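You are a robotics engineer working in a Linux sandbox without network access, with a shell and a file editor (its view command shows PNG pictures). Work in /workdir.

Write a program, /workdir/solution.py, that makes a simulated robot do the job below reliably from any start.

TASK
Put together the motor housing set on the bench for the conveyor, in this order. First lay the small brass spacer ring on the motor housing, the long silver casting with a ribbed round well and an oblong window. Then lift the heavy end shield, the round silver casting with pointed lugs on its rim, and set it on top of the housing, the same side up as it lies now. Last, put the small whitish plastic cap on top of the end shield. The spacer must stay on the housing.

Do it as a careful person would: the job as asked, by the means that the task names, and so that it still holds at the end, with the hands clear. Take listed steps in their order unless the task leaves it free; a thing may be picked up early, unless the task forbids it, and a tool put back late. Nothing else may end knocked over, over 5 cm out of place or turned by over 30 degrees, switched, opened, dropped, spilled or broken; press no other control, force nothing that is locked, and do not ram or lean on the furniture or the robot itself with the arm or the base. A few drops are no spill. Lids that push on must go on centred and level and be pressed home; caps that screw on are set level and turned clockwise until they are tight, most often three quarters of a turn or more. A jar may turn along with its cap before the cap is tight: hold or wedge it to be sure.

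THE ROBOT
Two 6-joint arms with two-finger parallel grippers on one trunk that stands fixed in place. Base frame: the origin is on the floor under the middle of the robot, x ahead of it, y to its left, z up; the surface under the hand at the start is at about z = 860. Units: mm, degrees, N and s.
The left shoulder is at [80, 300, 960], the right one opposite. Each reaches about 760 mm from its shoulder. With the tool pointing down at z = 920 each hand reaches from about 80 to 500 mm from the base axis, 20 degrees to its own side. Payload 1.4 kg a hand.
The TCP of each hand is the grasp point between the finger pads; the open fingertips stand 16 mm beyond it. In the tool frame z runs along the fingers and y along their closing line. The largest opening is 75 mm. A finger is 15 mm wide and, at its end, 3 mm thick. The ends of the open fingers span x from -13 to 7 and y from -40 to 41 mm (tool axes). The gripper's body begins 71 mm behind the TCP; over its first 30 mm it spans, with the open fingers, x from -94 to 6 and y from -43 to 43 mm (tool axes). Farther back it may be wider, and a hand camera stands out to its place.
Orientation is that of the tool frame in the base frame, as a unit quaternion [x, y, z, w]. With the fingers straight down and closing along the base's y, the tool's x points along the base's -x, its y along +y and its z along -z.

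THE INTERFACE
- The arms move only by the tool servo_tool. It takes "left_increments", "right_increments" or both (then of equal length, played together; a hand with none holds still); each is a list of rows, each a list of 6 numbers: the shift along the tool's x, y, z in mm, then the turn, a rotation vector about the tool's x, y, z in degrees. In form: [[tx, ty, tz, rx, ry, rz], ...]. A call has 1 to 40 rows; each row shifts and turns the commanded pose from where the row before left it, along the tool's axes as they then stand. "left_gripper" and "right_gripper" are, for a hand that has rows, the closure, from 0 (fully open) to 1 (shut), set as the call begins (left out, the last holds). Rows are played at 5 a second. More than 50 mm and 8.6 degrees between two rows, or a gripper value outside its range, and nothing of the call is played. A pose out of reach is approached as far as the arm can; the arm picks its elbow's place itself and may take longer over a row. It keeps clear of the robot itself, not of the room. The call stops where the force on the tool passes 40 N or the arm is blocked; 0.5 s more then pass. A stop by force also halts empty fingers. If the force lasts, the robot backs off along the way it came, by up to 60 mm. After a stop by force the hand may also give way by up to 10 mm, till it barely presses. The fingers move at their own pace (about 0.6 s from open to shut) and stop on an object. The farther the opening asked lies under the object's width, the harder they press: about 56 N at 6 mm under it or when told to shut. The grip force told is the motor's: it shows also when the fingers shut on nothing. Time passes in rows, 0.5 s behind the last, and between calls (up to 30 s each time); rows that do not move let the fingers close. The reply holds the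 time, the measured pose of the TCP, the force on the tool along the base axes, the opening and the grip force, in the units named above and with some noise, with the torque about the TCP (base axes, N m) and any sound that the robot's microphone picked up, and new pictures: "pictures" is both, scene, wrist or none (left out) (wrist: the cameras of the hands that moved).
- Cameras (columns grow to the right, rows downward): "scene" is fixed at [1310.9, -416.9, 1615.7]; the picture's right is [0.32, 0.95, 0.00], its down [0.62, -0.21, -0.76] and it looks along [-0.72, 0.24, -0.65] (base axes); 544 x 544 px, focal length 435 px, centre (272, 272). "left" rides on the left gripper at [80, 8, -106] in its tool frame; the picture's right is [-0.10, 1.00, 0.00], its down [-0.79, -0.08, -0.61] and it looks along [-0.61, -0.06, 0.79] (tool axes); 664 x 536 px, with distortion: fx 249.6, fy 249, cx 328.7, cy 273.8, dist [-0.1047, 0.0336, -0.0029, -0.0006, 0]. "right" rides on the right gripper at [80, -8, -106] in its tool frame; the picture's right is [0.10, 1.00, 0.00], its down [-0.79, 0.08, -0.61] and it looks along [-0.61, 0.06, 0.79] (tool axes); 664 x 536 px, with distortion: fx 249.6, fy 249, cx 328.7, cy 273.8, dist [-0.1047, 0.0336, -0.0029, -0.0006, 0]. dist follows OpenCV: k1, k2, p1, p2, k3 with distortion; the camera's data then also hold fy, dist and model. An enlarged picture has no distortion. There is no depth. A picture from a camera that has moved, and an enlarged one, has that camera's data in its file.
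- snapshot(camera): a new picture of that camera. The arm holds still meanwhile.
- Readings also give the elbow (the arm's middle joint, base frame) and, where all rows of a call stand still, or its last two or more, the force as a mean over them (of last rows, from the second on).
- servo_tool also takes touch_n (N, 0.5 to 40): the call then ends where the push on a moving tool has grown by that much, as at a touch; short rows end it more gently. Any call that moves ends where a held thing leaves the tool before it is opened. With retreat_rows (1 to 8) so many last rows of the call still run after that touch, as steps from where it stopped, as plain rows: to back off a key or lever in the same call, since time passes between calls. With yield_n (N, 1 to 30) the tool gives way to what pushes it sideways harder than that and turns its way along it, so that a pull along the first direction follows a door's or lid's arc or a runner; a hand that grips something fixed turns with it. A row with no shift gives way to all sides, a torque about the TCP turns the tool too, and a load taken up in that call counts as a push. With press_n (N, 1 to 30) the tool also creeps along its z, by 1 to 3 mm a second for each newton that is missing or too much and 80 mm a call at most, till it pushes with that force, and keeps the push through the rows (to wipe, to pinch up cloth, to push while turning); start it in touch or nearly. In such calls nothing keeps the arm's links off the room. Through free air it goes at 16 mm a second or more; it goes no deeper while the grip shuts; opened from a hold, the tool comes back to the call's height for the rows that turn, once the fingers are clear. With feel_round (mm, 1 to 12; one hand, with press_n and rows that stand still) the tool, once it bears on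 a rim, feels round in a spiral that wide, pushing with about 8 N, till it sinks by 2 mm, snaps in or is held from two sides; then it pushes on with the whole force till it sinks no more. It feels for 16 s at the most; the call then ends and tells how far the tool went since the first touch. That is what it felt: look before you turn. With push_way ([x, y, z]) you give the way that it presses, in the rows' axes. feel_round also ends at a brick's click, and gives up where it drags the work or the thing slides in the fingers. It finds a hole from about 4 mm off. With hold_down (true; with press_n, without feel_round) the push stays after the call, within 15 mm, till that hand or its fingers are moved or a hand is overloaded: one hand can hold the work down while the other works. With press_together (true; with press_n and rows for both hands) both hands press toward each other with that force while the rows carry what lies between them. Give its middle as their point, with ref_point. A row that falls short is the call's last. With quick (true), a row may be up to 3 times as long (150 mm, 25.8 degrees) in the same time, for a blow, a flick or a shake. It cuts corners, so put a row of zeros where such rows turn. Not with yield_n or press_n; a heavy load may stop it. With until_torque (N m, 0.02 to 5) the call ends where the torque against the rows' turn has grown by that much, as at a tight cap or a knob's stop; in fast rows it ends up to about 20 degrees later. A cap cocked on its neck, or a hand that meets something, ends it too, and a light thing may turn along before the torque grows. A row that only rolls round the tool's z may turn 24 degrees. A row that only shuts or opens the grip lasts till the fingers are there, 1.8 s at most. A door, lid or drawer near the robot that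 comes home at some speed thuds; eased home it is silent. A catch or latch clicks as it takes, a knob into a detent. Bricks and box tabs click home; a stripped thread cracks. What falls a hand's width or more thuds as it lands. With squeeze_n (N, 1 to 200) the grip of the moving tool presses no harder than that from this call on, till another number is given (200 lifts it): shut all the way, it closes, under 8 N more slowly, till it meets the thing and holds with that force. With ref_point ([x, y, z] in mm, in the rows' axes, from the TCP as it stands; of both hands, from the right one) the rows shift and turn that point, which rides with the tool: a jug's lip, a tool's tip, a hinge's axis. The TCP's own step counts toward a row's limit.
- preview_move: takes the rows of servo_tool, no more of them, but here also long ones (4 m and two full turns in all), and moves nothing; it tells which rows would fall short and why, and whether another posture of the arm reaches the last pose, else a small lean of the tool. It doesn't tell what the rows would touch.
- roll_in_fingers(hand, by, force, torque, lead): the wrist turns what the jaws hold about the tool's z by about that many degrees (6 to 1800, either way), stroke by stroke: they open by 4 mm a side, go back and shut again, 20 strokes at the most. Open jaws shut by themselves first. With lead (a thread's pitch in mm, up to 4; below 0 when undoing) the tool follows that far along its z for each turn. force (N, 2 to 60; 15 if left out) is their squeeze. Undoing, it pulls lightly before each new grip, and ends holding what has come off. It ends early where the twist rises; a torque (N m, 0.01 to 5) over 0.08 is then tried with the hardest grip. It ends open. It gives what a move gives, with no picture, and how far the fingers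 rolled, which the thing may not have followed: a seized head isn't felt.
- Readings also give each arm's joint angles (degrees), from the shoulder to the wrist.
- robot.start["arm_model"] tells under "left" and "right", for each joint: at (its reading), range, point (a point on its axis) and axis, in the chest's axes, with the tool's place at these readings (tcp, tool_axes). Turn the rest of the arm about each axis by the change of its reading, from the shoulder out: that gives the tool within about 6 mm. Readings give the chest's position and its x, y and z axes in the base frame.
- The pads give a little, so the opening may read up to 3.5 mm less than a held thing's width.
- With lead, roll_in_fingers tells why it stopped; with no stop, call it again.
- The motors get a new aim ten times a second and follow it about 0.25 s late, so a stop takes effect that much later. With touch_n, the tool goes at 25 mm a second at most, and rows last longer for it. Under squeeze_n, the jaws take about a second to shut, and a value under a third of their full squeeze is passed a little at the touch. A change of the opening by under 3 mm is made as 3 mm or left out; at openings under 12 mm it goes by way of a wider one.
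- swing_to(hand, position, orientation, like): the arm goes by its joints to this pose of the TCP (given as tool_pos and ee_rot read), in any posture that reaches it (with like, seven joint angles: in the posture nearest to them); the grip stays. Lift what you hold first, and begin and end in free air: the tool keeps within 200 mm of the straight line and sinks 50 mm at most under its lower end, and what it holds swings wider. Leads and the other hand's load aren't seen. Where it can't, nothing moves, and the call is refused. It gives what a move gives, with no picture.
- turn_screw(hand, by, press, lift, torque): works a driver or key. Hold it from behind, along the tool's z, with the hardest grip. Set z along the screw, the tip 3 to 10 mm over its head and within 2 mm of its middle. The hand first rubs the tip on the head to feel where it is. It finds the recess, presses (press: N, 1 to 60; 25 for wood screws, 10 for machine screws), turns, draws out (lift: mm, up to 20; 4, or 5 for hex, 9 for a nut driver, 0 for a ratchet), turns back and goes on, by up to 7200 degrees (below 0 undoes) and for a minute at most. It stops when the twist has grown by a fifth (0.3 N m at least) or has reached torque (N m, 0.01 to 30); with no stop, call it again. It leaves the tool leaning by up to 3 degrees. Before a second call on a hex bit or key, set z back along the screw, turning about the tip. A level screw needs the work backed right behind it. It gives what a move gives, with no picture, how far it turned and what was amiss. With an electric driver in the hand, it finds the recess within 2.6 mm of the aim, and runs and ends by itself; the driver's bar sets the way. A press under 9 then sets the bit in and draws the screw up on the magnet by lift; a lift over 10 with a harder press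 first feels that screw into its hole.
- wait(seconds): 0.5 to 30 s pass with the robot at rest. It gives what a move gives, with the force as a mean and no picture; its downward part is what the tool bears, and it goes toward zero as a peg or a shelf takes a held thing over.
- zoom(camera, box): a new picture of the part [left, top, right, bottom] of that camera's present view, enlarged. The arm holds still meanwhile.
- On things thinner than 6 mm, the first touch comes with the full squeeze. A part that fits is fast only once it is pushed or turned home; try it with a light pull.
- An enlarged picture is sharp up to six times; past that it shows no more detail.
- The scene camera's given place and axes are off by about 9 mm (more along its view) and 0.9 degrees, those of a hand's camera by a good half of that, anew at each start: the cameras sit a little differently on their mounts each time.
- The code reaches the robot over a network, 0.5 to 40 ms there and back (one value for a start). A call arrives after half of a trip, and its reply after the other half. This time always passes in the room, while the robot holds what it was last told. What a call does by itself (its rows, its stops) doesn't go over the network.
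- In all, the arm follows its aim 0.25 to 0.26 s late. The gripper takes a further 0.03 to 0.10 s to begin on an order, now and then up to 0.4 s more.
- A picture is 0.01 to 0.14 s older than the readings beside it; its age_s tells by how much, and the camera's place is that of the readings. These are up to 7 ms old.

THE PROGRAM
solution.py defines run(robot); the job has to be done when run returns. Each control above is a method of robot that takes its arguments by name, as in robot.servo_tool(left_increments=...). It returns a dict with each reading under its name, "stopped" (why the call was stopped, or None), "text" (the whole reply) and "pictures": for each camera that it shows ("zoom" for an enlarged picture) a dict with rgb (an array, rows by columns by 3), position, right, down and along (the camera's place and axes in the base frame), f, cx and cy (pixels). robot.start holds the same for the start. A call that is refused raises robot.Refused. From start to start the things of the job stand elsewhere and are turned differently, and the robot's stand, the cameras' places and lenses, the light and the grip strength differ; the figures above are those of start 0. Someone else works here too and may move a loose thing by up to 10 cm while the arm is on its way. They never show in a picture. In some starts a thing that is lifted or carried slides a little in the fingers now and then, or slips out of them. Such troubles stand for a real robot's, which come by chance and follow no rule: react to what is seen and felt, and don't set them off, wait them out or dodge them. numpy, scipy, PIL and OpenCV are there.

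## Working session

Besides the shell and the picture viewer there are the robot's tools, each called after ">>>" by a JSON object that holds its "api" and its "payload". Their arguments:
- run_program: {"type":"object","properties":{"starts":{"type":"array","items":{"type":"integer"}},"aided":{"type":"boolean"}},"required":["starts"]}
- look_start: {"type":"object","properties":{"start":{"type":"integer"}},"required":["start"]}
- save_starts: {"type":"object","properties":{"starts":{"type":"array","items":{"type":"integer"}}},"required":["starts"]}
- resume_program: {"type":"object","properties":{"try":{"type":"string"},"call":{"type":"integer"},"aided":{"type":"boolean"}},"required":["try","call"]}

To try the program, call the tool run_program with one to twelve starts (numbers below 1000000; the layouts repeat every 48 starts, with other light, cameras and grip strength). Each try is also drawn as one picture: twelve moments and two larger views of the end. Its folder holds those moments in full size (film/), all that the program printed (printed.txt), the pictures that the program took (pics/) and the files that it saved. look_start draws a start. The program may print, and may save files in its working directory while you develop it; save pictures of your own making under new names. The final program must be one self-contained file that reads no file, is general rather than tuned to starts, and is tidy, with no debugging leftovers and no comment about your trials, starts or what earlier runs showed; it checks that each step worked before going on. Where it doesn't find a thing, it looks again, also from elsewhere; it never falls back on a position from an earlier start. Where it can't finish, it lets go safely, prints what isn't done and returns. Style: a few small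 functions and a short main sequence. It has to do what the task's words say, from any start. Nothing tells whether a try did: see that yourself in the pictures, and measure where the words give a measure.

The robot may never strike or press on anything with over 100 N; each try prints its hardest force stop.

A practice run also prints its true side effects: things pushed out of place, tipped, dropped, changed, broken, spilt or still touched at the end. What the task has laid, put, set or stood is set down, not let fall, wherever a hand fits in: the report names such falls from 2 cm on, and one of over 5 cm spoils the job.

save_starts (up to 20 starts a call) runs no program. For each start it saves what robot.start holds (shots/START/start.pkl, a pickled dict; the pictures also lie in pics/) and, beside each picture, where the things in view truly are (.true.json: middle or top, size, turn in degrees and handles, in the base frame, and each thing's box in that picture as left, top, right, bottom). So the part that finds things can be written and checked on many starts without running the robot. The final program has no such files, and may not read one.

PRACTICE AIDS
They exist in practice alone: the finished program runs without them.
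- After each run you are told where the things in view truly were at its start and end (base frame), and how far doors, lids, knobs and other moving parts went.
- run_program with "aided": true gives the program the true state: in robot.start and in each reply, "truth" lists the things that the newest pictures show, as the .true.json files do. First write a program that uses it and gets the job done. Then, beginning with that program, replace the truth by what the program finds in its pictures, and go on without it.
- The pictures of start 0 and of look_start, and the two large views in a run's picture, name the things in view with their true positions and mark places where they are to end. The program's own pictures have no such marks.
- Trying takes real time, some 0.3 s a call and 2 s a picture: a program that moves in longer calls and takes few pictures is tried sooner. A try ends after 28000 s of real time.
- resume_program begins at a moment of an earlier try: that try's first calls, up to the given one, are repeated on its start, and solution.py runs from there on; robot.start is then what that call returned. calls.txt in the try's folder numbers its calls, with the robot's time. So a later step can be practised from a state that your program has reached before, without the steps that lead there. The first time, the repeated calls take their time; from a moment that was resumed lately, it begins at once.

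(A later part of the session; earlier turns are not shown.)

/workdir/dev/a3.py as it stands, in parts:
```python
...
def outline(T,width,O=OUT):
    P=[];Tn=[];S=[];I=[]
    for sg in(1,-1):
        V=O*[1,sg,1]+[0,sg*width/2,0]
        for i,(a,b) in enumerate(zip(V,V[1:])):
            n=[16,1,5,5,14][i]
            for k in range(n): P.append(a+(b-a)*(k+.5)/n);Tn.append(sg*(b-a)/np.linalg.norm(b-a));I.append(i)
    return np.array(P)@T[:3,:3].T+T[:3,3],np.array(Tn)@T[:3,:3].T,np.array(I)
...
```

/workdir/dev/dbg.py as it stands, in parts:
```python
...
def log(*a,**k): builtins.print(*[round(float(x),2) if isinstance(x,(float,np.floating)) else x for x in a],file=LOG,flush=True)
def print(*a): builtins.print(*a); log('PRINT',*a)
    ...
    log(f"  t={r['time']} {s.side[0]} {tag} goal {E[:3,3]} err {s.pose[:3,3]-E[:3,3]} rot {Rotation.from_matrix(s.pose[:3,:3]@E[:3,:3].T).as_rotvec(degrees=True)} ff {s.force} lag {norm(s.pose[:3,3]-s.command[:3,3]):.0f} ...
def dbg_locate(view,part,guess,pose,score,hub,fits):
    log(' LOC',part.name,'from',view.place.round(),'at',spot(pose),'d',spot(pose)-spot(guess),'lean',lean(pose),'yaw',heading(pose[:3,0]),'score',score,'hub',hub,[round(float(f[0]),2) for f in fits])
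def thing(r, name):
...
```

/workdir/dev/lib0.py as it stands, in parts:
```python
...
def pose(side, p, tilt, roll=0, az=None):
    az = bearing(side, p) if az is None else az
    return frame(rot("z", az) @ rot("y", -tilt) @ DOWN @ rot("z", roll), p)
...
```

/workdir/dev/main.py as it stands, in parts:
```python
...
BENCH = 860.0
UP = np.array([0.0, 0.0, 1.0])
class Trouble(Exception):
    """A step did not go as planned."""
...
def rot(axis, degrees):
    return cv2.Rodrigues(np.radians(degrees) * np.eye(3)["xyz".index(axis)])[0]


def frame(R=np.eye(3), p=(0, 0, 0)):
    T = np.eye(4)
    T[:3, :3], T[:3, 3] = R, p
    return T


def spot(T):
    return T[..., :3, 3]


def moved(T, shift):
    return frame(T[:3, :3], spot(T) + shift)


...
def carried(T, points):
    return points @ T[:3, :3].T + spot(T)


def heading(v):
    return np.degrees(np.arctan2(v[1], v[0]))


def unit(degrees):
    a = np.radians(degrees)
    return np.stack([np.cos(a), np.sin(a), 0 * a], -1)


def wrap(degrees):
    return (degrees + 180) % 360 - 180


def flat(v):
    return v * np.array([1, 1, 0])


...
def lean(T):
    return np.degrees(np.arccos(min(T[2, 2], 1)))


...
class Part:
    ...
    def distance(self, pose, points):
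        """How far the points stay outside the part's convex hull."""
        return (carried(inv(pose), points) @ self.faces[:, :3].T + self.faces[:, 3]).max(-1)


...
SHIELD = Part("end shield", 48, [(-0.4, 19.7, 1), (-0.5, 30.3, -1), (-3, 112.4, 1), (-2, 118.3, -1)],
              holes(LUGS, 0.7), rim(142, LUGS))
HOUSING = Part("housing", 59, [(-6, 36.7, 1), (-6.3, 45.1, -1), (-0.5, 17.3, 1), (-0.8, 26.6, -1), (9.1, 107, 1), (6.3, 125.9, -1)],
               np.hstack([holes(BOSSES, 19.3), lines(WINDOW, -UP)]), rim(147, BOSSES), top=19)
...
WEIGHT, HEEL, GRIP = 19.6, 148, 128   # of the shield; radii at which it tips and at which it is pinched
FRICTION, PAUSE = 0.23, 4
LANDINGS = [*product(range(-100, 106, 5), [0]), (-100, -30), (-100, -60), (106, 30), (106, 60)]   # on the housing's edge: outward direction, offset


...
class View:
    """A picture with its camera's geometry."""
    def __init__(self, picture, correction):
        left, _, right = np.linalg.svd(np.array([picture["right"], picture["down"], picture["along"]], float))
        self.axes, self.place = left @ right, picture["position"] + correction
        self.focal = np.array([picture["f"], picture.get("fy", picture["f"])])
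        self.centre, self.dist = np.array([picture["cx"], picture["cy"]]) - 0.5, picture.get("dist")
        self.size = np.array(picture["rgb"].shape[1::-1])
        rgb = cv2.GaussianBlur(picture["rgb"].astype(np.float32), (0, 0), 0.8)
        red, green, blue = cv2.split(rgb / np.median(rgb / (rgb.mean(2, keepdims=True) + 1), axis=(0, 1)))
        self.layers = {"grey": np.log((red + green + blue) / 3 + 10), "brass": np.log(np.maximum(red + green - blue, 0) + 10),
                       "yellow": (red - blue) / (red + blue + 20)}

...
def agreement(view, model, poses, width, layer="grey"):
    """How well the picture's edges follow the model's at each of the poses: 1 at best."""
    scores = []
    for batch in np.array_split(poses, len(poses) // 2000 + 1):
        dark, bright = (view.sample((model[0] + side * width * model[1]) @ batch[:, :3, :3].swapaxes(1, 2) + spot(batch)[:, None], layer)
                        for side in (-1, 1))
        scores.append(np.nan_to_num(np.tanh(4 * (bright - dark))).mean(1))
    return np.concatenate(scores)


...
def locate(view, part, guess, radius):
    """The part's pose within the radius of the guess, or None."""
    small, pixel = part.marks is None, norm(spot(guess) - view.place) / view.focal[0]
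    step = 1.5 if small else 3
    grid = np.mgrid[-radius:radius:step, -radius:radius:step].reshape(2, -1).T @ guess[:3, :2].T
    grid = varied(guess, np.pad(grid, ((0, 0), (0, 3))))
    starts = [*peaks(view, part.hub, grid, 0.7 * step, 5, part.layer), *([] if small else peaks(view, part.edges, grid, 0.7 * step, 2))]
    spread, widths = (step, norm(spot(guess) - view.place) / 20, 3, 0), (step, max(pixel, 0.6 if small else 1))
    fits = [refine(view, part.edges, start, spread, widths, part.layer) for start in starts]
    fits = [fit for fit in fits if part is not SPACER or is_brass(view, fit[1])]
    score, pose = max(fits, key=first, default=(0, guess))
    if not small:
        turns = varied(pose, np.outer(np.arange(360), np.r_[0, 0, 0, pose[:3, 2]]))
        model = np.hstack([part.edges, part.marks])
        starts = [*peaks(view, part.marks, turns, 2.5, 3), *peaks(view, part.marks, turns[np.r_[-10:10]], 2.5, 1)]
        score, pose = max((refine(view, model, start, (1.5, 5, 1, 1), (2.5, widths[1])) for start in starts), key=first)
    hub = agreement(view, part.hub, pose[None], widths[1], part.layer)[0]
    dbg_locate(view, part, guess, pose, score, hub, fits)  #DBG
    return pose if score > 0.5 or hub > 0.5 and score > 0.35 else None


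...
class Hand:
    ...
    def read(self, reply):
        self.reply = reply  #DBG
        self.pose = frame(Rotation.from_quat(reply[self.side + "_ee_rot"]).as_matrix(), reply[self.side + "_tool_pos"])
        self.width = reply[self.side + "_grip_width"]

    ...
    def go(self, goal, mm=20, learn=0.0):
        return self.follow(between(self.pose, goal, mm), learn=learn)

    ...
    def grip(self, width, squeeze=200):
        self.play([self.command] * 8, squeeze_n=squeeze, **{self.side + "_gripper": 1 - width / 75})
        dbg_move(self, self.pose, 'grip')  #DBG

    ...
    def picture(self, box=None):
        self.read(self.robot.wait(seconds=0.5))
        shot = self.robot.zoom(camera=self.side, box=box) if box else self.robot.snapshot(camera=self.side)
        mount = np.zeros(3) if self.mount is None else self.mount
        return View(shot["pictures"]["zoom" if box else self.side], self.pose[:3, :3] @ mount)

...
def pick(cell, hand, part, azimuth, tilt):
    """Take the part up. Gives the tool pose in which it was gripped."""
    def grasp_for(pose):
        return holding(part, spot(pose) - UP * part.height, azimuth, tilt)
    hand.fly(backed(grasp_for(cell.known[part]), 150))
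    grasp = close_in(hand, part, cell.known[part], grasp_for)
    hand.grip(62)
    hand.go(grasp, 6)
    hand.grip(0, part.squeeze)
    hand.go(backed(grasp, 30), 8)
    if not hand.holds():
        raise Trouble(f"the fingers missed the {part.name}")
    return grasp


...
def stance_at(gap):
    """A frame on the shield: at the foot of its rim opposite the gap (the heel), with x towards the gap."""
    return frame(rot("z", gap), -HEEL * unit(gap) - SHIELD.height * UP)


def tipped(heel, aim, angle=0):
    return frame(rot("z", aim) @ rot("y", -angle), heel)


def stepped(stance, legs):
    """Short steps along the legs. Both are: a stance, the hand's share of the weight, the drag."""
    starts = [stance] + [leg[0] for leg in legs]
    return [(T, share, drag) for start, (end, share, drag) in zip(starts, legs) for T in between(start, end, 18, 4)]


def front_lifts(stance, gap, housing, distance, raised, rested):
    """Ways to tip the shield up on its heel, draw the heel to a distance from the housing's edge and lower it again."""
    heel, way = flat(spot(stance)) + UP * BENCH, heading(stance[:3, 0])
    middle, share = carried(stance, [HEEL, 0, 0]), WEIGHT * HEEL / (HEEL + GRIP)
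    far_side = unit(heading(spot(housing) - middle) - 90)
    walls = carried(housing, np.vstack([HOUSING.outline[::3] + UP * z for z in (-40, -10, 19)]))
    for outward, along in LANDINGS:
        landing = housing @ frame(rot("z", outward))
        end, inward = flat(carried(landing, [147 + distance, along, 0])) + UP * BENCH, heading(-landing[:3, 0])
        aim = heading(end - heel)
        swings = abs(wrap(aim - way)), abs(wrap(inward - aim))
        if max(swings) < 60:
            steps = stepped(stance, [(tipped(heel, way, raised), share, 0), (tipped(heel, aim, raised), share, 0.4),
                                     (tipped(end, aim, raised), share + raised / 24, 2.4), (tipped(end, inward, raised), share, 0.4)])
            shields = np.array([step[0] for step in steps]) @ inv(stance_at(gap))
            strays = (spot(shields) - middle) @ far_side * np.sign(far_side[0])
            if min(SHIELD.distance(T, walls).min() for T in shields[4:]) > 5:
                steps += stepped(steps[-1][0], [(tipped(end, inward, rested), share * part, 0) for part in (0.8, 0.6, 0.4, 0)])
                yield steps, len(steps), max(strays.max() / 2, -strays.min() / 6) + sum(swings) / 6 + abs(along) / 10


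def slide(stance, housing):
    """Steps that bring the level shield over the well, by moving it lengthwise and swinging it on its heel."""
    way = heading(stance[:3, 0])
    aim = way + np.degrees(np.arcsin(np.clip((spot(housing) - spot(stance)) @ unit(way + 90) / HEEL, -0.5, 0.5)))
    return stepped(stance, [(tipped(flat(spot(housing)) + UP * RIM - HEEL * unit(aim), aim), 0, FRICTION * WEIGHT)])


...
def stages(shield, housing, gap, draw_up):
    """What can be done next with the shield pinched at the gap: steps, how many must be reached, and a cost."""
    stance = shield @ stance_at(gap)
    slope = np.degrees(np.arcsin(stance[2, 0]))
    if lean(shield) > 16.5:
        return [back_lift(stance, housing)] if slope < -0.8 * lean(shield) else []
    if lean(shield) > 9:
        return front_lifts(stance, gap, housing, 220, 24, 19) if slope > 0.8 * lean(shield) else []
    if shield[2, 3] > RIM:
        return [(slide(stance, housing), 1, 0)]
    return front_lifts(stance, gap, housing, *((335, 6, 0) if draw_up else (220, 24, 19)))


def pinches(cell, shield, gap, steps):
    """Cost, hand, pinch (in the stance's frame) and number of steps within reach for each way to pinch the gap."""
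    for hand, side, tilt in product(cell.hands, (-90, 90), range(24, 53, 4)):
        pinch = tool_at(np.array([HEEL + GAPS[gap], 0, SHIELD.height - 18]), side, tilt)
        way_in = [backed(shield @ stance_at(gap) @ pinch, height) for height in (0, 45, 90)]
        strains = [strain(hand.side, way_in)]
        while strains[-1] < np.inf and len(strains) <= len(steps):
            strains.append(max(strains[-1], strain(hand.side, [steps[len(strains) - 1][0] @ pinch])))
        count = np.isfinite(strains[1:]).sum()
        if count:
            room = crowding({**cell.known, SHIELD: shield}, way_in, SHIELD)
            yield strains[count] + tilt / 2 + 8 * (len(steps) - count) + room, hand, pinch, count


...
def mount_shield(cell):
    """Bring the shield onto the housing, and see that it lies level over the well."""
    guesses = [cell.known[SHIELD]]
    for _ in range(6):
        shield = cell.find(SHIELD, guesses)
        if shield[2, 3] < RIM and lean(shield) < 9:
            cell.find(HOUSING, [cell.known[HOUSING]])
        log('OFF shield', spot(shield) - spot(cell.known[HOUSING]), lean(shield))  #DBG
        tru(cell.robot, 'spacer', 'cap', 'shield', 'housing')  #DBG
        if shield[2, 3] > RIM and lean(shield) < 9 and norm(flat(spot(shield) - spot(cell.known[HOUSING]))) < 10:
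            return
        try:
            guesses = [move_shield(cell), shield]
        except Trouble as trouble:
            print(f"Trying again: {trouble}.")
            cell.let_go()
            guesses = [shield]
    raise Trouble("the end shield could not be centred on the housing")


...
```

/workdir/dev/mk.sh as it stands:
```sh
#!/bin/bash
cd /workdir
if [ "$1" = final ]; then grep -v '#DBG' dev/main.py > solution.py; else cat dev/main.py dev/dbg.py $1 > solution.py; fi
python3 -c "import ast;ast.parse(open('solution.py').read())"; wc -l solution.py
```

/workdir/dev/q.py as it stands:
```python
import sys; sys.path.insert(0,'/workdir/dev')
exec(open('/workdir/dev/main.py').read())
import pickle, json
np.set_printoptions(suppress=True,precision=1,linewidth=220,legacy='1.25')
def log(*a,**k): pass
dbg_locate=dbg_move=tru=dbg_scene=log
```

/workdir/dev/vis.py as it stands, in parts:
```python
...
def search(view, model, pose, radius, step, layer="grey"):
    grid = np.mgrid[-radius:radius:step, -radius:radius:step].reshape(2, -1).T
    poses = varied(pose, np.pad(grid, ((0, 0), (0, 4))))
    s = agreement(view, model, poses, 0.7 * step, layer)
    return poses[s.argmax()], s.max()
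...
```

View /workdir/dev/v.png

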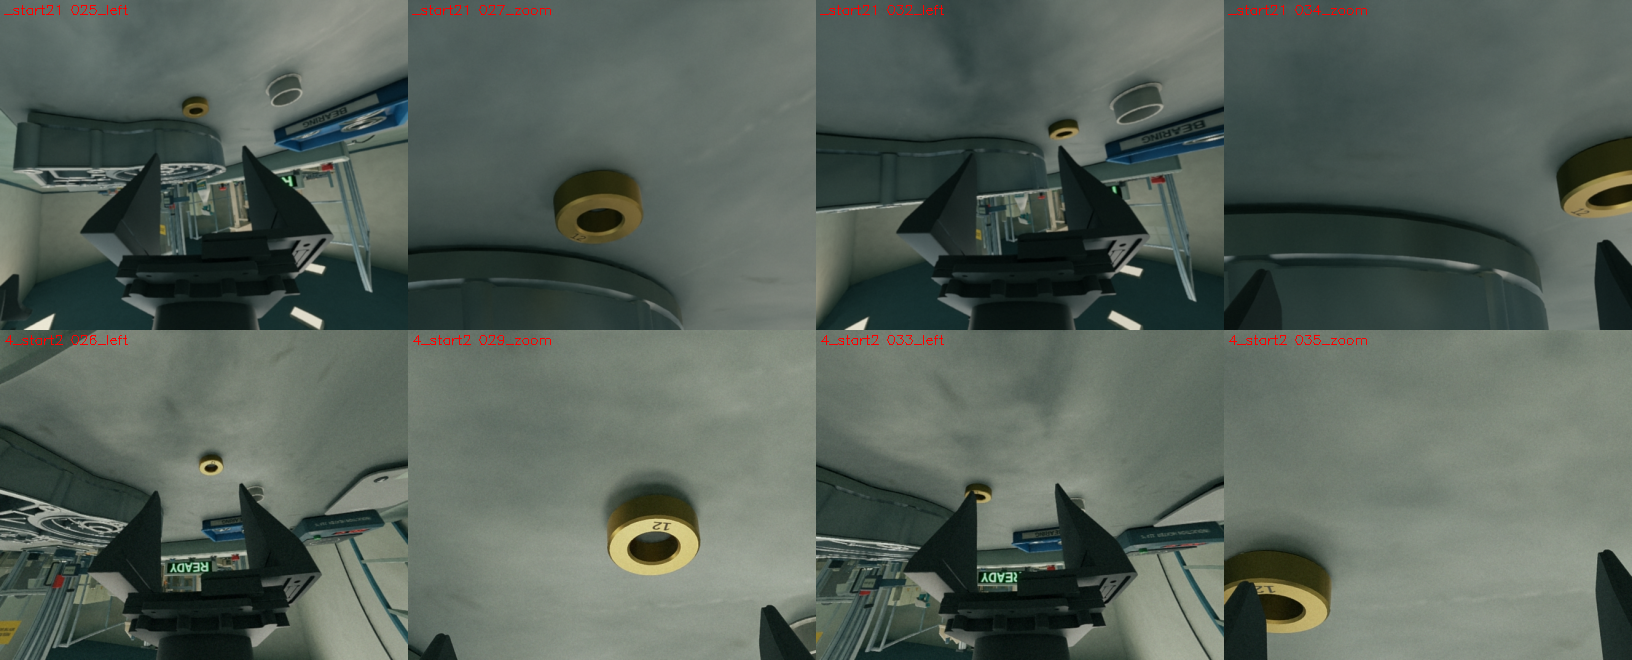

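```bash
cd /workdir; python3 - <<'E'
s=open('dev/main.py').read()
a=s.index('def front_lifts('); b=s.index('def slide(stance, housing):')
s=s[:a]+'''def front_lifts(stance, gap, housing, distance, rested):
    """Ways to tip the shield up on its heel, draw the heel to a distance from the housing's edge and lower the front again."""
    heel, way = flat(spot(stance)) + UP * BENCH, heading(stance[:3, 0])
    middle, share = carried(stance, [HEEL, 0, 0]), WEIGHT * HEEL / (HEEL + GRIP)
    far_side = unit(heading(spot(housing) - middle) - 90)
    walls = carried(housing, np.vstack([HOUSING.outline[::3] + UP * z for z in (-40, -10, 19)]))
    for outward, along in LANDINGS:
        landing = housing @ frame(rot("z", outward))
        end, inward = flat(carried(landing, [147 + distance, along, 0])) + UP * BENCH, heading(-landing[:3, 0])
        aim, length = heading(end - heel), norm(end - heel)
        swings = abs(wrap(aim - way)), abs(wrap(inward - aim))
        if max(swings) > 60:
            continue
        left = [length] + [d - distance for d in CLIMB[0][::-1] if 0 < d - distance < length] + [0]
        angles = np.interp(np.add(left, distance), *CLIMB)
        legs = [(tipped(end - unit(aim) * d, aim, angle), share + angle / 24, 2.4) for d, angle in zip(left, angles)]
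        steps = stepped(stance, [(tipped(heel, way, angles[0]), share, 0), (legs[0][0], share, 0.4), *legs[1:],
                                 (tipped(end, inward, angles[-1]), share, 0.4)])
        shields = np.array([step[0] for step in steps]) @ inv(stance_at(gap))
        strays = (spot(shields) - middle) @ far_side * np.sign(far_side[0])
        if min(SHIELD.distance(T, walls).min() for T in shields[3:]) > 3:
            steps += stepped(steps[-1][0], [(tipped(end, inward, rested), share * part, 0) for part in (0.8, 0.6, 0.4, 0)])
            yield steps, len(steps), max(strays.max() / 2, -strays.min() / 6) + sum(swings) / 6 + abs(along) / 10


'''+s[b:]
s=s.replace("housing, 220, 24, 19) if","housing, 220, 19) if").replace("*((335, 6, 0) if draw_up else (220, 24, 19))","*((340, 0) if draw_up else (220, 19))")
s=s.replace("FRICTION, PAUSE = 0.23, 4\n","FRICTION, PAUSE = 0.23, 4\nCLIMB = [220, 310, 340], [24, 18, 6]   # how far the shield is tipped, by its heel's distance from the housing\n")
s=s.replace('''        scores.append(np.nan_to_num(np.tanh(4 * (bright - dark))).mean(1))''','''        votes = np.tanh(4 * (bright - dark))
        scores.append(np.nansum(votes, 1) / np.maximum(np.isfinite(votes).sum(1), 0.7 * votes.shape[1]))''')
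s=s.replace('''        self.size = np.array(picture["rgb"].shape[1::-1])
''','''        self.size = np.array(picture["rgb"].shape[1::-1])
        self.raw = picture, correction  #DBG
''')
s=s.replace("dbg_locate(view, part, guess, pose, score, hub, fits)","dbg_locate(view, part, guess, pose, score, hub, fits, radius)")
open('dev/main.py','w').write(s)
d=open('dev/dbg.py').read()
d=d.replace("def dbg_locate(view,part,guess,pose,score,hub,fits):\n    log(' LOC',","NLOC=[0]\ndef dbg_locate(view,part,guess,pose,score,hub,fits,radius):\n    NLOC[0]+=1\n    if score<0.55: pickle.dump((view.raw,part.name,guess,radius),open(f'loc{NLOC[0]:03d}.pkl','wb'))\n    log(' LOC',NLOC[0],")
open('dev/dbg.py','w').write(d)
E
python3 dev/p1.py | cut -c1-260 | grep -E "FAIL|\(.*\) \|"
cat > dev/l1.py <<'E'
exec(open('/workdir/dev/q.py').read())
def load(p):
    j=json.load(open(p[:-4]+'.json')); j=j.get('camera',j) if isinstance(j.get('camera'),dict) else j
    j=dict(j); j['rgb']=cv2.imread(p)[:,:,::-1].copy(); j['position']=np.array(j['position']); return j
def dbg_locate(view,part,guess,pose,score,hub,fits,radius): print(spot(pose),'lean %.1f yaw %.1f score %.2f hub %.2f'%(lean(pose),heading(pose[:3,0]),score,hub),[round(float(f[0]),2) for f in fits])
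if __name__=='__main__':
  for f,g,r in (('026',[660.6,-369.5,908],36),('029',[669.7,-372.5,900],15),('029',[720,-372.5,900],15),('029',[670,-330,900],15)):
    v=View(load(f'/workdir/runs/031_start33/pics/{f}_right.png'),np.zeros(3)); locate(v,SHIELD,frame(rot('z',-86),g),r)
E
python3 dev/l1.py
```

```text
11 (100) | r c100 g56 way92-8 n29 r644 t52 lag126/12 off243 | r c56 g238 way-94+2 n19 r621 t52 lag78/8 off32 | l c22 g56 way86-1 n2 r582 t44 lag0/0 off0 (2s)
14 (108) | r c108 g0 way87-22 n27 r609 t52 lag115/12 off243 | r c59 g182 way-113+3 n20 r598 t52 lag69/8 off16 | l c40 g56 way124-5 n2 r542 t52 lag0/0 off0 (1s)
17 (inf) | r c139 g56 way62+0 n31 r568 t52 lag81/9 off339 | l c83 g56 way62-5 n26 r608 t48 lag100/9 off243 | l c29 g238 way-121+3 n21 r619 t52 lag79/7 off0 (2s)
19 (inf) | FAIL (0s)
24 (93) | l c93 g182 way85-26 n29 r619 t52 lag104/10 off243 | l c48 g0 way-123-3 n21 r644 t52 lag82/7 off0 (1s)
30 (121) | r c121 g293 way123-41 n32 r574 t40 lag100/10 off250 | r c53 g112 way-99+18 n20 r634 t52 lag71/8 off20 | l c22 g56 way-137-1 n2 r557 t44 lag0/0 off0 (1s)
36 (119) | r c119 g182 way92-12 n26 r643 t52 lag117/12 off243 | r c65 g0 way-102-2 n18 r608 t52 lag77/8 off48 | l c35 g182 way78+2 n3 r629 t52 lag0/0 off0 (0s)
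42 (inf) | r c201 g56 way84-17 n40 r575 t48 lag90/9 off339 | (128) | l c128 g56 way67-5 n26 r638 t52 lag109/9 off243 | r c71 g238 way-116+1 n17 r570 t52 lag66/7 off64 | l c31 g238 way-115+3 n4 r628 t52 lag0/0 off0 (1s)
[ 668.6 -373.   897.8] lean 4.1 yaw -85.2 score 0.49 hub 0.70 [0.61, 0.21, 0.25, 0.61, 0.25, 0.61, 0.61]
[ 672.4 -375.1  899.3] lean 3.6 yaw -86.0 score 0.42 hub 0.58 [0.51, 0.51, 0.51, 0.51, 0.51, 0.51, 0.51]
[ 758.1 -394.5  891. ] lean 9.8 yaw -95.2 score 0.20 hub 0.29 [0.19, 0.08, 0.2, 0.14, 0.2, 0.19, 0.18]
[ 683.7 -328.8  905. ] lean 9.3 yaw -173.9 score 0.24 hub 0.36 [0.19, 0.24, 0.24, 0.24, 0.2, 0.22, 0.1]
```

```bash
cd /workdir; sed -i 's/LANDINGS = .*/LANDINGS = [*product(range(-100, 106, 5), [0]), *product([-100], [-30, -60, -90, -120]), *product([106], [30, 60, 90, 120])]   # on the housing: outward direction, offset/' dev/main.py;  python3 dev/p1.py 1 7 17 19 24 29 30 42 44| cut -c1-260; sed -i 's/range(24, 53, 4)):/range(24, 57, 4)):/' dev/main.py; echo; python3 dev/p1.py 1 11 14 17 19 23 24 30 36 42 | cut -c1-260;  sed -i 's/(-90, 90), range(24, 57, 4)):/(-90, 90), range(24, 53, 4)):/' dev/main.py
```

```text
1 r c79 g293 way81-1 n24 r558 t36 lag95/9 off250 | r c50 g112 way-101+22 n21 r641 t52 lag69/8 off0 (0s)
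7 r c60 g182 way92-7 n20 r549 t36 lag81/7 off245 | r c24 g0 way-97+8 n21 r587 t48 lag70/7 off0 (0s)
17 (inf) | r c139 g56 way62+0 n31 r568 t52 lag81/9 off339 | l c83 g56 way62-5 n26 r608 t48 lag100/9 off243 | l c29 g238 way-121+3 n21 r619 t52 lag79/7 off0 (2s)
19 (177) | l c177 g56 way108-20 n28 r598 t52 lag92/8 off271 | r c92 g238 way-90+4 n16 r614 t52 lag77/8 off138 | l c22 g182 way-142+2 n8 r540 t44 lag0/0 off0 (0s)
24 (93) | l c93 g182 way85-26 n29 r619 t52 lag104/10 off243 | l c48 g0 way-123-3 n21 r644 t52 lag82/7 off0 (1s)
29 r c60 g182 way92-13 n22 r528 t32 lag70/6 off250 | r c26 g0 way-103+20 n21 r618 t52 lag71/7 off0 (0s)
30 (91) | r c91 g238 way68+14 n27 r564 t36 lag97/9 off271 | r c53 g56 way-100+22 n21 r618 t48 lag62/7 off39 | l c22 g238 way104-14 n4 r578 t44 lag0/0 off0 (1s)
42 (inf) | r c201 g56 way84-17 n40 r575 t48 lag90/9 off339 | (128) | l c128 g56 way67-5 n26 r638 t52 lag109/9 off243 | r c71 g238 way-116+1 n17 r570 t52 lag66/7 off64 | l c31 g238 way-115+3 n4 r628 t52 lag0/0 off0 (1s)
44 r c56 g182 way96-20 n23 r482 t28 lag61/5 off250 | r c24 g0 way-106+20 n21 r571 t44 lag57/6 off0 (0s)

1 r c66 g293 way81-1 n24 r558 t36 lag95/9 off250 | r c38 g112 way-101+22 n21 r640 t56 lag72/8 off0 (0s)
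11 r c85 g56 way92-8 n29 r643 t56 lag130/12 off243 | r c49 g238 way-94+3 n21 r641 t56 lag82/8 off0 (1s)
14 (101) | r c101 g0 way87-22 n27 r609 t56 lag118/12 off243 | r c52 g182 way-113+3 n21 r610 t56 lag72/8 off0 (1s)
17 (145) | r c134 g56 way62+5 n19 r578 t52 lag86/8 off339 | (99) | l c99 g56 way67-5 n26 r625 t52 lag107/9 off243 | l c46 g238 way-116+3 n21 r649 t56 lag84/7 off0 (2s)
19 (174) | l c174 g56 way108-20 n28 r597 t56 lag96/9 off271 | r c90 g238 way-90+8 n17 r640 t56 lag81/9 off119 | l c22 g182 way-138+4 n7 r551 t44 lag0/0 off0 (0s)
23 l c67 g238 way54+4 n29 r646 t56 lag117/10 off243 | l c29 g56 way-124-3 n21 r618 t56 lag83/8 off0 (0s)
24 l c78 g182 way85-26 n29 r619 t52 lag104/10 off243 | l c34 g0 way-123-3 n21 r643 t56 lag87/8 off0 (0s)
30 r c79 g238 way68+14 n27 r564 t36 lag97/9 off271 | r c40 g56 way-100+26 n22 r644 t56 lag69/8 off20 | l c24 g0 way-130+2 n2 r580 t44 lag0/0 off0 (0s)
36 (99) | r c99 g182 way92-7 n20 r650 t56 lag135/13 off243 | r c55 g0 way-97-3 n20 r631 t56 lag84/8 off16 | l c29 g182 way82+1 n1 r619 t52 lag0/0 off0 (0s)
42 (111) | r c111 g56 way84-7 n23 r654 t56 lag131/12 off243 | r c59 g238 way-101+2 n19 r627 t56 lag81/9 off32 | l c26 g182 way-155-9 n3 r538 t52 lag0/0 off0 (1s)
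```

```bash
cd /workdir; python3 - <<'E'
s=open('dev/main.py').read()
s=s.replace("for _ in range(6):\n        shield = cell.find","for _ in range(12):\n        shield = cell.find")
s=s.replace("    hand.go(grasp, 6)\n    hand.grip(0, part.squeeze)","    hand.go(moved(grasp, -6 * UP), 6)\n    hand.grip(0, part.squeeze)")
s=s.replace("""        raise Trouble(f"the fingers missed the {part.name}")""","""        raise Trouble(f"the {part.name} did not come up with the hand")""")
open('dev/main.py','w').write(s)
E
dev/mk.sh
cat > dev/sum.py <<'E'
import sys,glob,re,ast,numpy as np
for d in sorted(glob.glob(f'/workdir/runs/{sys.argv[1]}_start*'),key=lambda d:int(d.split('start')[1])):
    L=open(d+'/log.txt').read().split('\n'); out=[]
    for l in L:
        if l.startswith('PRINT'): out.append('!'+l[6:].replace('Trying again: ','').replace('the ','')[:60])
        elif l.startswith('PLAN'): w=l.split(); out.append(f'P:sh {w[3][0]} g{w[5]} t{w[7][:2]}' if w[1]=='shield' else f'P:{w[1]} {w[3][0]} t{w[4]} c{float(w[2]):.0f}')
        elif l.startswith('stopover'): out.append(re.sub(r'\s+',' ',l)[:60])
        elif l.startswith('OFF'): v=np.array(re.search(r'\[(.*?)\]',l)[1].split(),float); out.append(f"[{l.split()[1][:2]} {np.hypot(*v[:2]):.0f}"+(f" L{float(l.split()[-1]):.0f}" if 'shield' in l else '')+']')
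        elif 'STOP' in l: out.append('S:'+re.search(r'hand\): (.*?)[;(]',l)[1].replace('the ','')[:22] if re.search(r'hand\): (.*?)[;(]',l) else 'S?')
    print(d.split('start')[1],' '.join(out)); print()
E
```

```text
887 solution.py
```

>>> {"api": "run_program", "payload": {"starts": [0,1,4,5,8,10,11,14], "aided": true}}

```text
start 0: the program ran to its end; ended at 266 s after 191 calls; force stops 0; side effects: none; picture: runs/035_start0/film.png
truly, at the start (base frame, mm): twelve millimetre brass spacer middle [433.0, 222.0, 866.0], turned -121.0 degrees; motor housing middle [545.0, -20.0, 899.0], turned 0.0 degrees; end shield middle [578.0, -438.0, 884.0], turned 51.0 degrees; blanking cap middle [666.0, 290.0, 870.0], turned -146.0 degrees; kitchen scale tare button middle [604.0, 495.0, 879.0], slid to -0.0 (shut 0.0, open 2.0); kitchen scale middle [690.0, 550.0, 869.0], turned -90.0 degrees; ball bearing middle [816.0, 328.0, 872.0], turned -90.0 degrees; ball bearing middle [816.0, 233.0, 872.0], turned -70.0 degrees
truly, at the end (base frame, mm): motor housing middle [545.0, -20.0, 899.0], turned 0.0 degrees; end shield middle [584.0, -20.0, 962.0], turned 42.0 degrees; blanking cap middle [585.0, -22.0, 996.0], turned -177.0 degrees
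truly, parts that move: kitchen scale tare button slides from 0 (shut) to 2 (open) mm: -0 at the start, -0 to -0 on the way, -0 at the end; gauge plunger slides from 0 (shut) to 35 (open) mm: -0 at the start, -0 to -0 on the way, -0 at the end; index button slides from 0 (shut) to 4 (open) mm: -0 at the start, -0 to -0 on the way, -0 at the end; press button slides from 0 (shut) to 4 (open) mm: -0 at the start, -0 to -0 on the way, -0 at the end; line switch turns from -45 (shut) to 45 (open) degrees: 0 at the start, 0 to 0 on the way, 0 at the end; heater start button slides from 0 (shut) to 4 (open) mm: -0 at the start, -0 to -0 on the way, -0 at the end; mains switch turns from -45 (shut) to 45 (open) degrees: 45 at the start, 45 to 45 on the way, 45 at the end
Done.

start 1: the program ran to its end; ended at 266 s after 208 calls; force stops 0; side effects: none; picture: runs/035_start1/film.png
truly, at the start (base frame, mm): twelve millimetre brass spacer middle [461.0, 270.0, 866.0], turned 43.0 degrees; motor housing middle [589.0, 80.0, 899.0], turned 0.0 degrees; end shield middle [503.0, -322.0, 884.0], turned 148.0 degrees; blanking cap middle [628.0, 368.0, 870.0], turned 2.0 degrees; kitchen scale tare button middle [654.0, 595.0, 879.0], slid to -0.0 (shut 0.0, open 2.0)
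truly, at the end (base frame, mm): twelve millimetre brass spacer middle [635.0, 80.0, 923.0], turned 92.0 degrees; motor housing middle [589.0, 80.0, 899.0], turned 0.0 degrees; end shield middle [548.0, -156.0, 928.0], turned 149.0 degrees; blanking cap middle [628.0, 368.0, 870.0], turned 2.0 degrees
truly, parts that move: kitchen scale tare button slides from 0 (shut) to 2 (open) mm: -0 at the start, -0 to -0 on the way, -0 at the end; gauge plunger slides from 0 (shut) to 35 (open) mm: -0 at the start, -0 to -0 on the way, -0 at the end
Trying again: the spacer is not where it was.
Trying again: the end shield is not where it was.
Trying again: the end shield is not where it was.
Trying again: the end shield is not where it was.
Trying again: the end shield is not where it was.
Trying again: the end shield is not where it was.
Trying again: the end shield is not where it was.
Trying again: the end shield is not where it was.
Trying again: the end shield is not where it was.
Trying again: the end shield is not where it was.
Trying again: the end shield is not where it was.
Trying again: the end shield is not where it was.
Not done: the end shield on the housing, the cap on the end shield (the end shield could not be centred on the housing).

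start 4: the program ran to its end; ended at 255 s after 193 calls; force stops 0; side effects: none; picture: runs/035_start4/film.png
truly, at the start (base frame, mm): twelve millimetre brass spacer middle [435.0, 100.0, 866.0], turned -7.0 degrees; motor housing middle [507.0, -91.0, 899.0], turned 0.0 degrees; end shield middle [481.0, -473.0, 884.0], turned 98.0 degrees; blanking cap middle [608.0, 263.0, 870.0], turned -57.0 degrees; kitchen scale tare button middle [604.0, 545.0, 879.0], slid to -0.0 (shut 0.0, open 2.0); ball bearing middle [778.0, 257.0, 872.0], turned -90.0 degrees; ball bearing middle [778.0, 162.0, 872.0], turned -70.0 degrees; kitchen scale middle [690.0, 600.0, 869.0], turned -90.0 degrees; bearing tray middle [820.0, 209.0, 877.0], turned -90.0 degrees
truly, at the end (base frame, mm): motor housing middle [507.0, -91.0, 899.0], turned 0.0 degrees; end shield middle [547.0, -94.0, 962.0], turned 87.0 degrees; blanking cap middle [549.0, -93.0, 996.0], turned -92.0 degrees
truly, parts that move: kitchen scale tare button slides from 0 (shut) to 2 (open) mm: -0 at the start, -0 to -0 on the way, -0 at the end; gauge plunger slides from 0 (shut) to 35 (open) mm: -0 at the start, -0 to -0 on the way, -0 at the end; heater start button slides from 0 (shut) to 4 (open) mm: -0 at the start, -0 to -0 on the way, -0 at the end
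Done.

start 5: the program ran to its end; ended at 396 s after 326 calls; force stops 1, the hardest at 40 N; side effects: spacer on the floor; spacer was dropped, not set down; picture: runs/035_start5/film.png
truly, at the start (base frame, mm): twelve millimetre brass spacer middle [376.0, 184.0, 866.0], turned -168.0 degrees; motor housing middle [489.0, -145.0, 899.0], turned 1.0 degrees; end shield middle [516.0, -539.0, 884.0], turned 92.0 degrees; blanking cap middle [614.0, 157.0, 870.0], turned -51.0 degrees; kitchen scale tare button middle [654.0, 495.0, 879.0], slid to -0.0 (shut 0.0, open 2.0); kitchen scale middle [740.0, 550.0, 869.0], turned -90.0 degrees; ball bearing middle [828.0, 205.0, 872.0], turned -90.0 degrees
truly, at the end (base frame, mm): twelve millimetre brass spacer middle [212.0, 1737.0, 18.0], turned -84.0 degrees; motor housing middle [489.0, -145.0, 899.0], turned 1.0 degrees; end shield middle [516.0, -539.0, 884.0], turned 92.0 degrees; blanking cap middle [614.0, 157.0, 870.0], turned -51.0 degrees
truly, parts that move: kitchen scale tare button slides from 0 (shut) to 2 (open) mm: -0 at the start, -0 to -0 on the way, -0 at the end
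Trying again: the part did not stay in the hand.
Trying again: the arm was stopped on its way.
Trying again: the spacer is not where it was.
Trying again: the spacer is not where it was.
Trying again: the spacer is not where it was.
Trying again: the spacer is not where it was.
Trying again: the spacer is not where it was.
Not done: the spacer on the housing, the end shield on the housing, the cap on the end shield (the spacer would not stay on the housing).

start 8: the program ran to its end; ended at 295 s after 189 calls; force stops 0; side effects: none; picture: runs/035_start8/film.png
truly, at the start (base frame, mm): twelve millimetre brass spacer middle [326.0, 177.0, 866.0], turned -7.0 degrees; motor housing middle [619.0, 45.0, 899.0], turned 175.0 degrees; end shield middle [514.0, -363.0, 884.0], turned -126.0 degrees; blanking cap middle [480.0, 270.0, 870.0], turned -90.0 degrees; ball bearing middle [708.0, 283.0, 872.0], turned -70.0 degrees; ball bearing middle [708.0, 378.0, 872.0], turned -90.0 degrees; kitchen scale tare button middle [604.0, 545.0, 879.0], slid to -0.0 (shut 0.0, open 2.0); bearing tray middle [750.0, 330.0, 877.0], turned -90.0 degrees; ball bearing middle [791.0, 378.0, 872.0], turned -50.0 degrees; kitchen scale middle [690.0, 600.0, 869.0], turned -90.0 degrees
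truly, at the end (base frame, mm): twelve millimetre brass spacer middle [573.0, 47.0, 923.0], turned -10.0 degrees; motor housing middle [619.0, 45.0, 899.0], turned 175.0 degrees; end shield middle [542.0, -196.0, 932.0], turned -159.0 degrees; blanking cap middle [480.0, 270.0, 870.0], turned -90.0 degrees
truly, parts that move: kitchen scale tare button slides from 0 (shut) to 2 (open) mm: -0 at the start, -0 to -0 on the way, -0 at the end; gauge plunger slides from 0 (shut) to 35 (open) mm: -0 at the start, -0 to -0 on the way, -0 at the end
Trying again: the end shield is not where it was.
Trying again: the end shield is not where it was.
Trying again: the end shield is not where it was.
Trying again: the end shield is not where it was.
Trying again: the end shield is not where it was.
Trying again: the end shield is not where it was.
Trying again: the end shield is not where it was.
Trying again: the end shield is not where it was.
Trying again: the end shield is not where it was.
Trying again: the end shield is not where it was.
Trying again: the end shield is not where it was.
Not done: the end shield on the housing, the cap on the end shield (the end shield could not be centred on the housing).

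start 10: the program ran to its end; ended at 255 s after 195 calls; force stops 0; side effects: none; picture: runs/035_start10/film.png
truly, at the start (base frame, mm): twelve millimetre brass spacer middle [613.0, 368.0, 866.0], turned 156.0 degrees; motor housing middle [664.0, 57.0, 899.0], turned 177.0 degrees; end shield middle [553.0, -318.0, 884.0], turned 68.0 degrees; blanking cap middle [665.0, 281.0, 870.0], turned 73.0 degrees; kitchen scale tare button middle [654.0, 545.0, 879.0], slid to -0.0 (shut 0.0, open 2.0)
truly, at the end (base frame, mm): twelve millimetre brass spacer middle [612.0, 63.0, 923.0], turned 113.0 degrees; motor housing middle [664.0, 57.0, 899.0], turned 177.0 degrees; end shield middle [567.0, -185.0, 929.0], turned 77.0 degrees; blanking cap middle [665.0, 281.0, 870.0], turned 73.0 degrees
truly, parts that move: kitchen scale tare button slides from 0 (shut) to 2 (open) mm: -0 at the start, -0 to -0 on the way, -0 at the end; heater start button slides from 0 (shut) to 4 (open) mm: -0 at the start, -0 to -0 on the way, -0 at the end; gauge plunger slides from 0 (shut) to 35 (open) mm: -0 at the start, -0 to -0 on the way, -0 at the end
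Trying again: the spacer is not where it was.
Trying again: the end shield is not where it was.
Trying again: the end shield is not where it was.
Trying again: the end shield is not where it was.
Trying again: the end shield is not where it was.
Trying again: the end shield is not where it was.
Trying again: the end shield is not where it was.
Trying again: the end shield is not where it was.
Trying again: the end shield is not where it was.
Trying again: the end shield is not where it was.
Trying again: the end shield is not where it was.
Trying again: the end shield is not where it was.
Not done: the end shield on the housing, the cap on the end shield (the end shield could not be centred on the housing).

start 11: the program ran to its end; ended at 394 s after 205 calls; force stops 0; side effects: none; picture: runs/035_start11/film.png
truly, at the start (base frame, mm): twelve millimetre brass spacer middle [426.0, 335.0, 866.0], turned 155.0 degrees; motor housing middle [593.0, 135.0, 899.0], turned -1.0 degrees; end shield middle [588.0, -363.0, 884.0], turned 36.0 degrees; blanking cap middle [672.0, 403.0, 870.0], turned -168.0 degrees
truly, at the end (base frame, mm): twelve millimetre brass spacer middle [632.0, 138.0, 923.0], turned 118.0 degrees; motor housing middle [593.0, 135.0, 899.0], turned -1.0 degrees; end shield middle [588.0, -363.0, 884.0], turned 36.0 degrees; blanking cap middle [672.0, 403.0, 870.0], turned -168.0 degrees
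truly, parts that move: kitchen scale tare button slides from 0 (shut) to 2 (open) mm: -0 at the start, -0 to -0 on the way, -0 at the end
Trying again: the spacer is not where it was.
Trying again: the end shield is not where it was.
Trying again: the end shield is not where it was.
Trying again: the end shield is not where it was.
Trying again: the end shield is not where it was.
Trying again: the end shield is not where it was.
Trying again: the end shield is not where it was.
Trying again: the end shield is not where it was.
Trying again: the end shield is not where it was.
Trying again: the end shield is not where it was.
Trying again: the end shield is not where it was.
Trying again: the end shield is not where it was.
Trying again: the end shield is not where it was.
Not done: the end shield on the housing, the cap on the end shield (the end shield could not be centred on the housing).

start 14: the program ran to its end; ended at 445 s after 279 calls; force stops 0; side effects: none; picture: runs/035_start14/film.png
truly, at the start (base frame, mm): twelve millimetre brass spacer middle [540.0, 363.0, 866.0], turned -109.0 degrees; motor housing middle [708.0, 77.0, 899.0], turned -180.0 degrees; end shield middle [476.0, -280.0, 884.0], turned 87.0 degrees; blanking cap middle [610.0, 269.0, 870.0], turned 151.0 degrees; steel pinion middle [690.0, -550.0, 871.0], turned -90.0 degrees
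truly, at the end (base frame, mm): motor housing middle [708.0, 77.0, 899.0], turned -180.0 degrees; end shield middle [644.0, 62.0, 962.0], turned 73.0 degrees; blanking cap middle [610.0, 269.0, 870.0], turned 151.0 degrees
truly, parts that move: kitchen scale tare button slides from 0 (shut) to 2 (open) mm: -0 at the start, -0 to -0 on the way, -0 at the end; index button slides from 0 (shut) to 4 (open) mm: -0 at the start, -0 to -0 on the way, -0 at the end; line switch turns from -45 (shut) to 45 (open) degrees: 0 at the start, 0 to 0 on the way, 0 at the end; gauge plunger slides from 0 (shut) to 35 (open) mm: -0 at the start, -0 to -0 on the way, -0 at the end; end zone switch turns from -45 (shut) to 45 (open) degrees: 0 at the start, 0 to 0 on the way, 0 at the end
Trying again: the arm was stopped on its way.
Trying again: the arm was stopped on its way.
Trying again: the arm was stopped on its way.
Trying again: the arm was stopped on its way.
Trying again: the arm was stopped on its way.
Trying again: the arm was stopped on its way.
Trying again: the arm was stopped on its way.
Trying again: the arm was stopped on its way.
Trying again: the arm was stopped on its way.
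Trying again: the arm was stopped on its way.
Not done: the end shield on the housing, the cap on the end shield (the end shield could not be centred on the housing).
```

```bash
cd /workdir; python3 dev/sum.py 035
```

```text
0 [sp 276] P:spacer l t40 c30 [sp 2] [sh 416 L1] P:sh r g56 t36 [sh 248 L17] P:sh r g238 t40 [sh 15 L1] P:sh l g56 t44 [sh 3 L1] [ca 317] P:cap l t48 c29 [ca 4] !Done.

1 [sp 251] P:spacer l t40 c25 !spacer is not where it was. [sp 174] P:spacer l t40 c68 [sp 6] [sh 409 L0] P:sh r g293 t40 [sh 247 L19] P:sh r g112 t52 !end shield is not where it was. [sh 247 L19] P:sh r g112 t52 !end shield is not where it was. [sh 247 L19] P:sh r g112 t52 !end shield is not where it was. [sh 247 L20] P:sh r g112 t52 !end shield is not where it was. [sh 247 L19] P:sh r g112 t52 !end shield is not where it was. [sh 247 L19] P:sh r g112 t52 !end shield is not where it was. [sh 247 L19] P:sh r g112 t52 !end shield is not where it was. [sh 247 L19] P:sh r g112 t52 !end shield is not where it was. [sh 247 L19] P:sh r g112 t52 !end shield is not where it was. [sh 247 L19] P:sh r g112 t52 !end shield is not where it was. [sh 247 L19] P:sh r g112 t52 !end shield is not where it was. !Not done: end shield on housing, cap on end shield (end shie

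4 [sp 218] P:spacer r t36 c29 [sp 2] [sh 381 L0] P:sh r g0 t28 [sh 248 L19] P:sh r g182 t32 [sh 11 L0] P:sh r g56 t40 [sh 5 L0] [ca 356] P:cap l t52 c51 [ca 3] !Done.

5 [sp 358] P:spacer r t36 c15 S:held thing left tool !part did not stay in hand. [sp 189] stopover 341.65 [420. 120. 860.] direct 355.02 P:spacer l t44 c329 S:force on tool passed i !arm was stopped on its way. [sp 208] stopover 319.86 [420. 150. 860.] direct 316.96 P:spacer r t36 c317 !spacer is not where it was. [sp 208] stopover 315.77 [420. 150. 860.] direct 312.89 P:spacer r t36 c313 !spacer is not where it was. [sp 204] stopover 329.24 [420. 120. 860.] direct 351.4 P:spacer l t44 c316 !spacer is not where it was. [sp 209] stopover 310.45 [420. 150. 860.] direct 307.58 P:spacer r t36 c308 !spacer is not where it was. [sp 210] stopover 299.81 [420. 150. 860.] direct 296.98 P:spacer r t36 c297 !spacer is not where it was. !Not done: spacer on housing, end shield on housing, cap on e

8 [sp 281] P:spacer l t36 c19 [sp 8] [sh 412 L1] P:sh r g238 t32 [sh 245 L17] P:sh r g56 t40 !end shield is not where it was. [sh 245 L17] P:sh r g56 t40 !end shield is not where it was. [sh 245 L17] P:sh r g56 t40 !end shield is not where it was. [sh 245 L17] P:sh r g56 t40 !end shield is not where it was. [sh 245 L17] P:sh r g56 t40 !end shield is not where it was. [sh 245 L17] P:sh r g56 t40 !end shield is not where it was. [sh 245 L17] P:sh r g56 t40 !end shield is not where it was. [sh 245 L17] P:sh r g56 t40 !end shield is not where it was. [sh 245 L17] P:sh r g56 t40 !end shield is not where it was. [sh 245 L17] P:sh r g56 t40 !end shield is not where it was. [sh 245 L17] P:sh r g56 t40 !end shield is not where it was. !Not done: end shield on housing, cap on end shield (end shie

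10 [sp 302] P:spacer l t40 c29 !spacer is not where it was. [sp 298] P:spacer l t44 c35 [sp 7] [sh 379 L0] P:sh r g0 t36 [sh 254 L18] P:sh r g182 t48 !end shield is not where it was. [sh 254 L18] P:sh r g182 t48 !end shield is not where it was. [sh 254 L18] P:sh r g182 t48 !end shield is not where it was. [sh 254 L18] P:sh r g182 t48 !end shield is not where it was. [sh 254 L18] P:sh r g182 t48 !end shield is not where it was. [sh 254 L18] P:sh r g182 t48 !end shield is not where it was. [sh 254 L18] P:sh r g182 t48 !end shield is not where it was. [sh 254 L18] P:sh r g182 t48 !end shield is not where it was. [sh 254 L18] P:sh r g182 t48 !end shield is not where it was. [sh 254 L18] P:sh r g182 t48 !end shield is not where it was. [sh 254 L18] P:sh r g182 t48 !end shield is not where it was. !Not done: end shield on housing, cap on end shield (end shie

11 [sp 288] P:spacer l t40 c28 !spacer is not where it was. [sp 330] P:spacer l t40 c28 [sp 6] [sh 495 L1] P:sh r g56 t52 !end shield is not where it was. [sh 495 L1] P:sh r g56 t52 !end shield is not where it was. [sh 495 L1] P:sh r g56 t52 !end shield is not where it was. [sh 495 L1] P:sh r g56 t52 !end shield is not where it was. [sh 495 L1] P:sh r g56 t52 !end shield is not where it was. [sh 495 L1] P:sh r g56 t52 !end shield is not where it was. [sh 495 L1] P:sh r g56 t52 !end shield is not where it was. [sh 495 L1] P:sh r g56 t52 !end shield is not where it was. [sh 495 L1] P:sh r g56 t52 !end shield is not where it was. [sh 495 L1] P:sh r g56 t52 !end shield is not where it was. [sh 495 L1] P:sh r g56 t52 !end shield is not where it was. [sh 495 L1] P:sh r g56 t52 !end shield is not where it was. !Not done: end shield on housing, cap on end shield (end shie

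14 [sp 309] P:spacer l t44 c55 [sp 4] [sh 399 L1] P:sh r g0 t52 [sh 247 L19] P:sh r g182 t52 [sh 16 L1] P:sh l g0 t52 !arm was stopped on its way. [sh 17 L1] P:sh l g0 t52 !arm was stopped on its way. [sh 17 L1] P:sh l g0 t52 !arm was stopped on its way. [sh 18 L1] P:sh l g0 t52 !arm was stopped on its way. [sh 18 L1] P:sh l g0 t52 !arm was stopped on its way. [sh 18 L1] P:sh l g0 t52 !arm was stopped on its way. [sh 18 L1] P:sh l g0 t52 S:arm was blocked  !arm was stopped on its way. [sh 22 L1] P:sh r g182 t52 !arm was stopped on its way. [sh 23 L1] P:sh r g182 t52 !arm was stopped on its way. [sh 23 L1] P:sh r g182 t52 !arm was stopped on its way. !Not done: end shield on housing, cap on end shield (end shie
```

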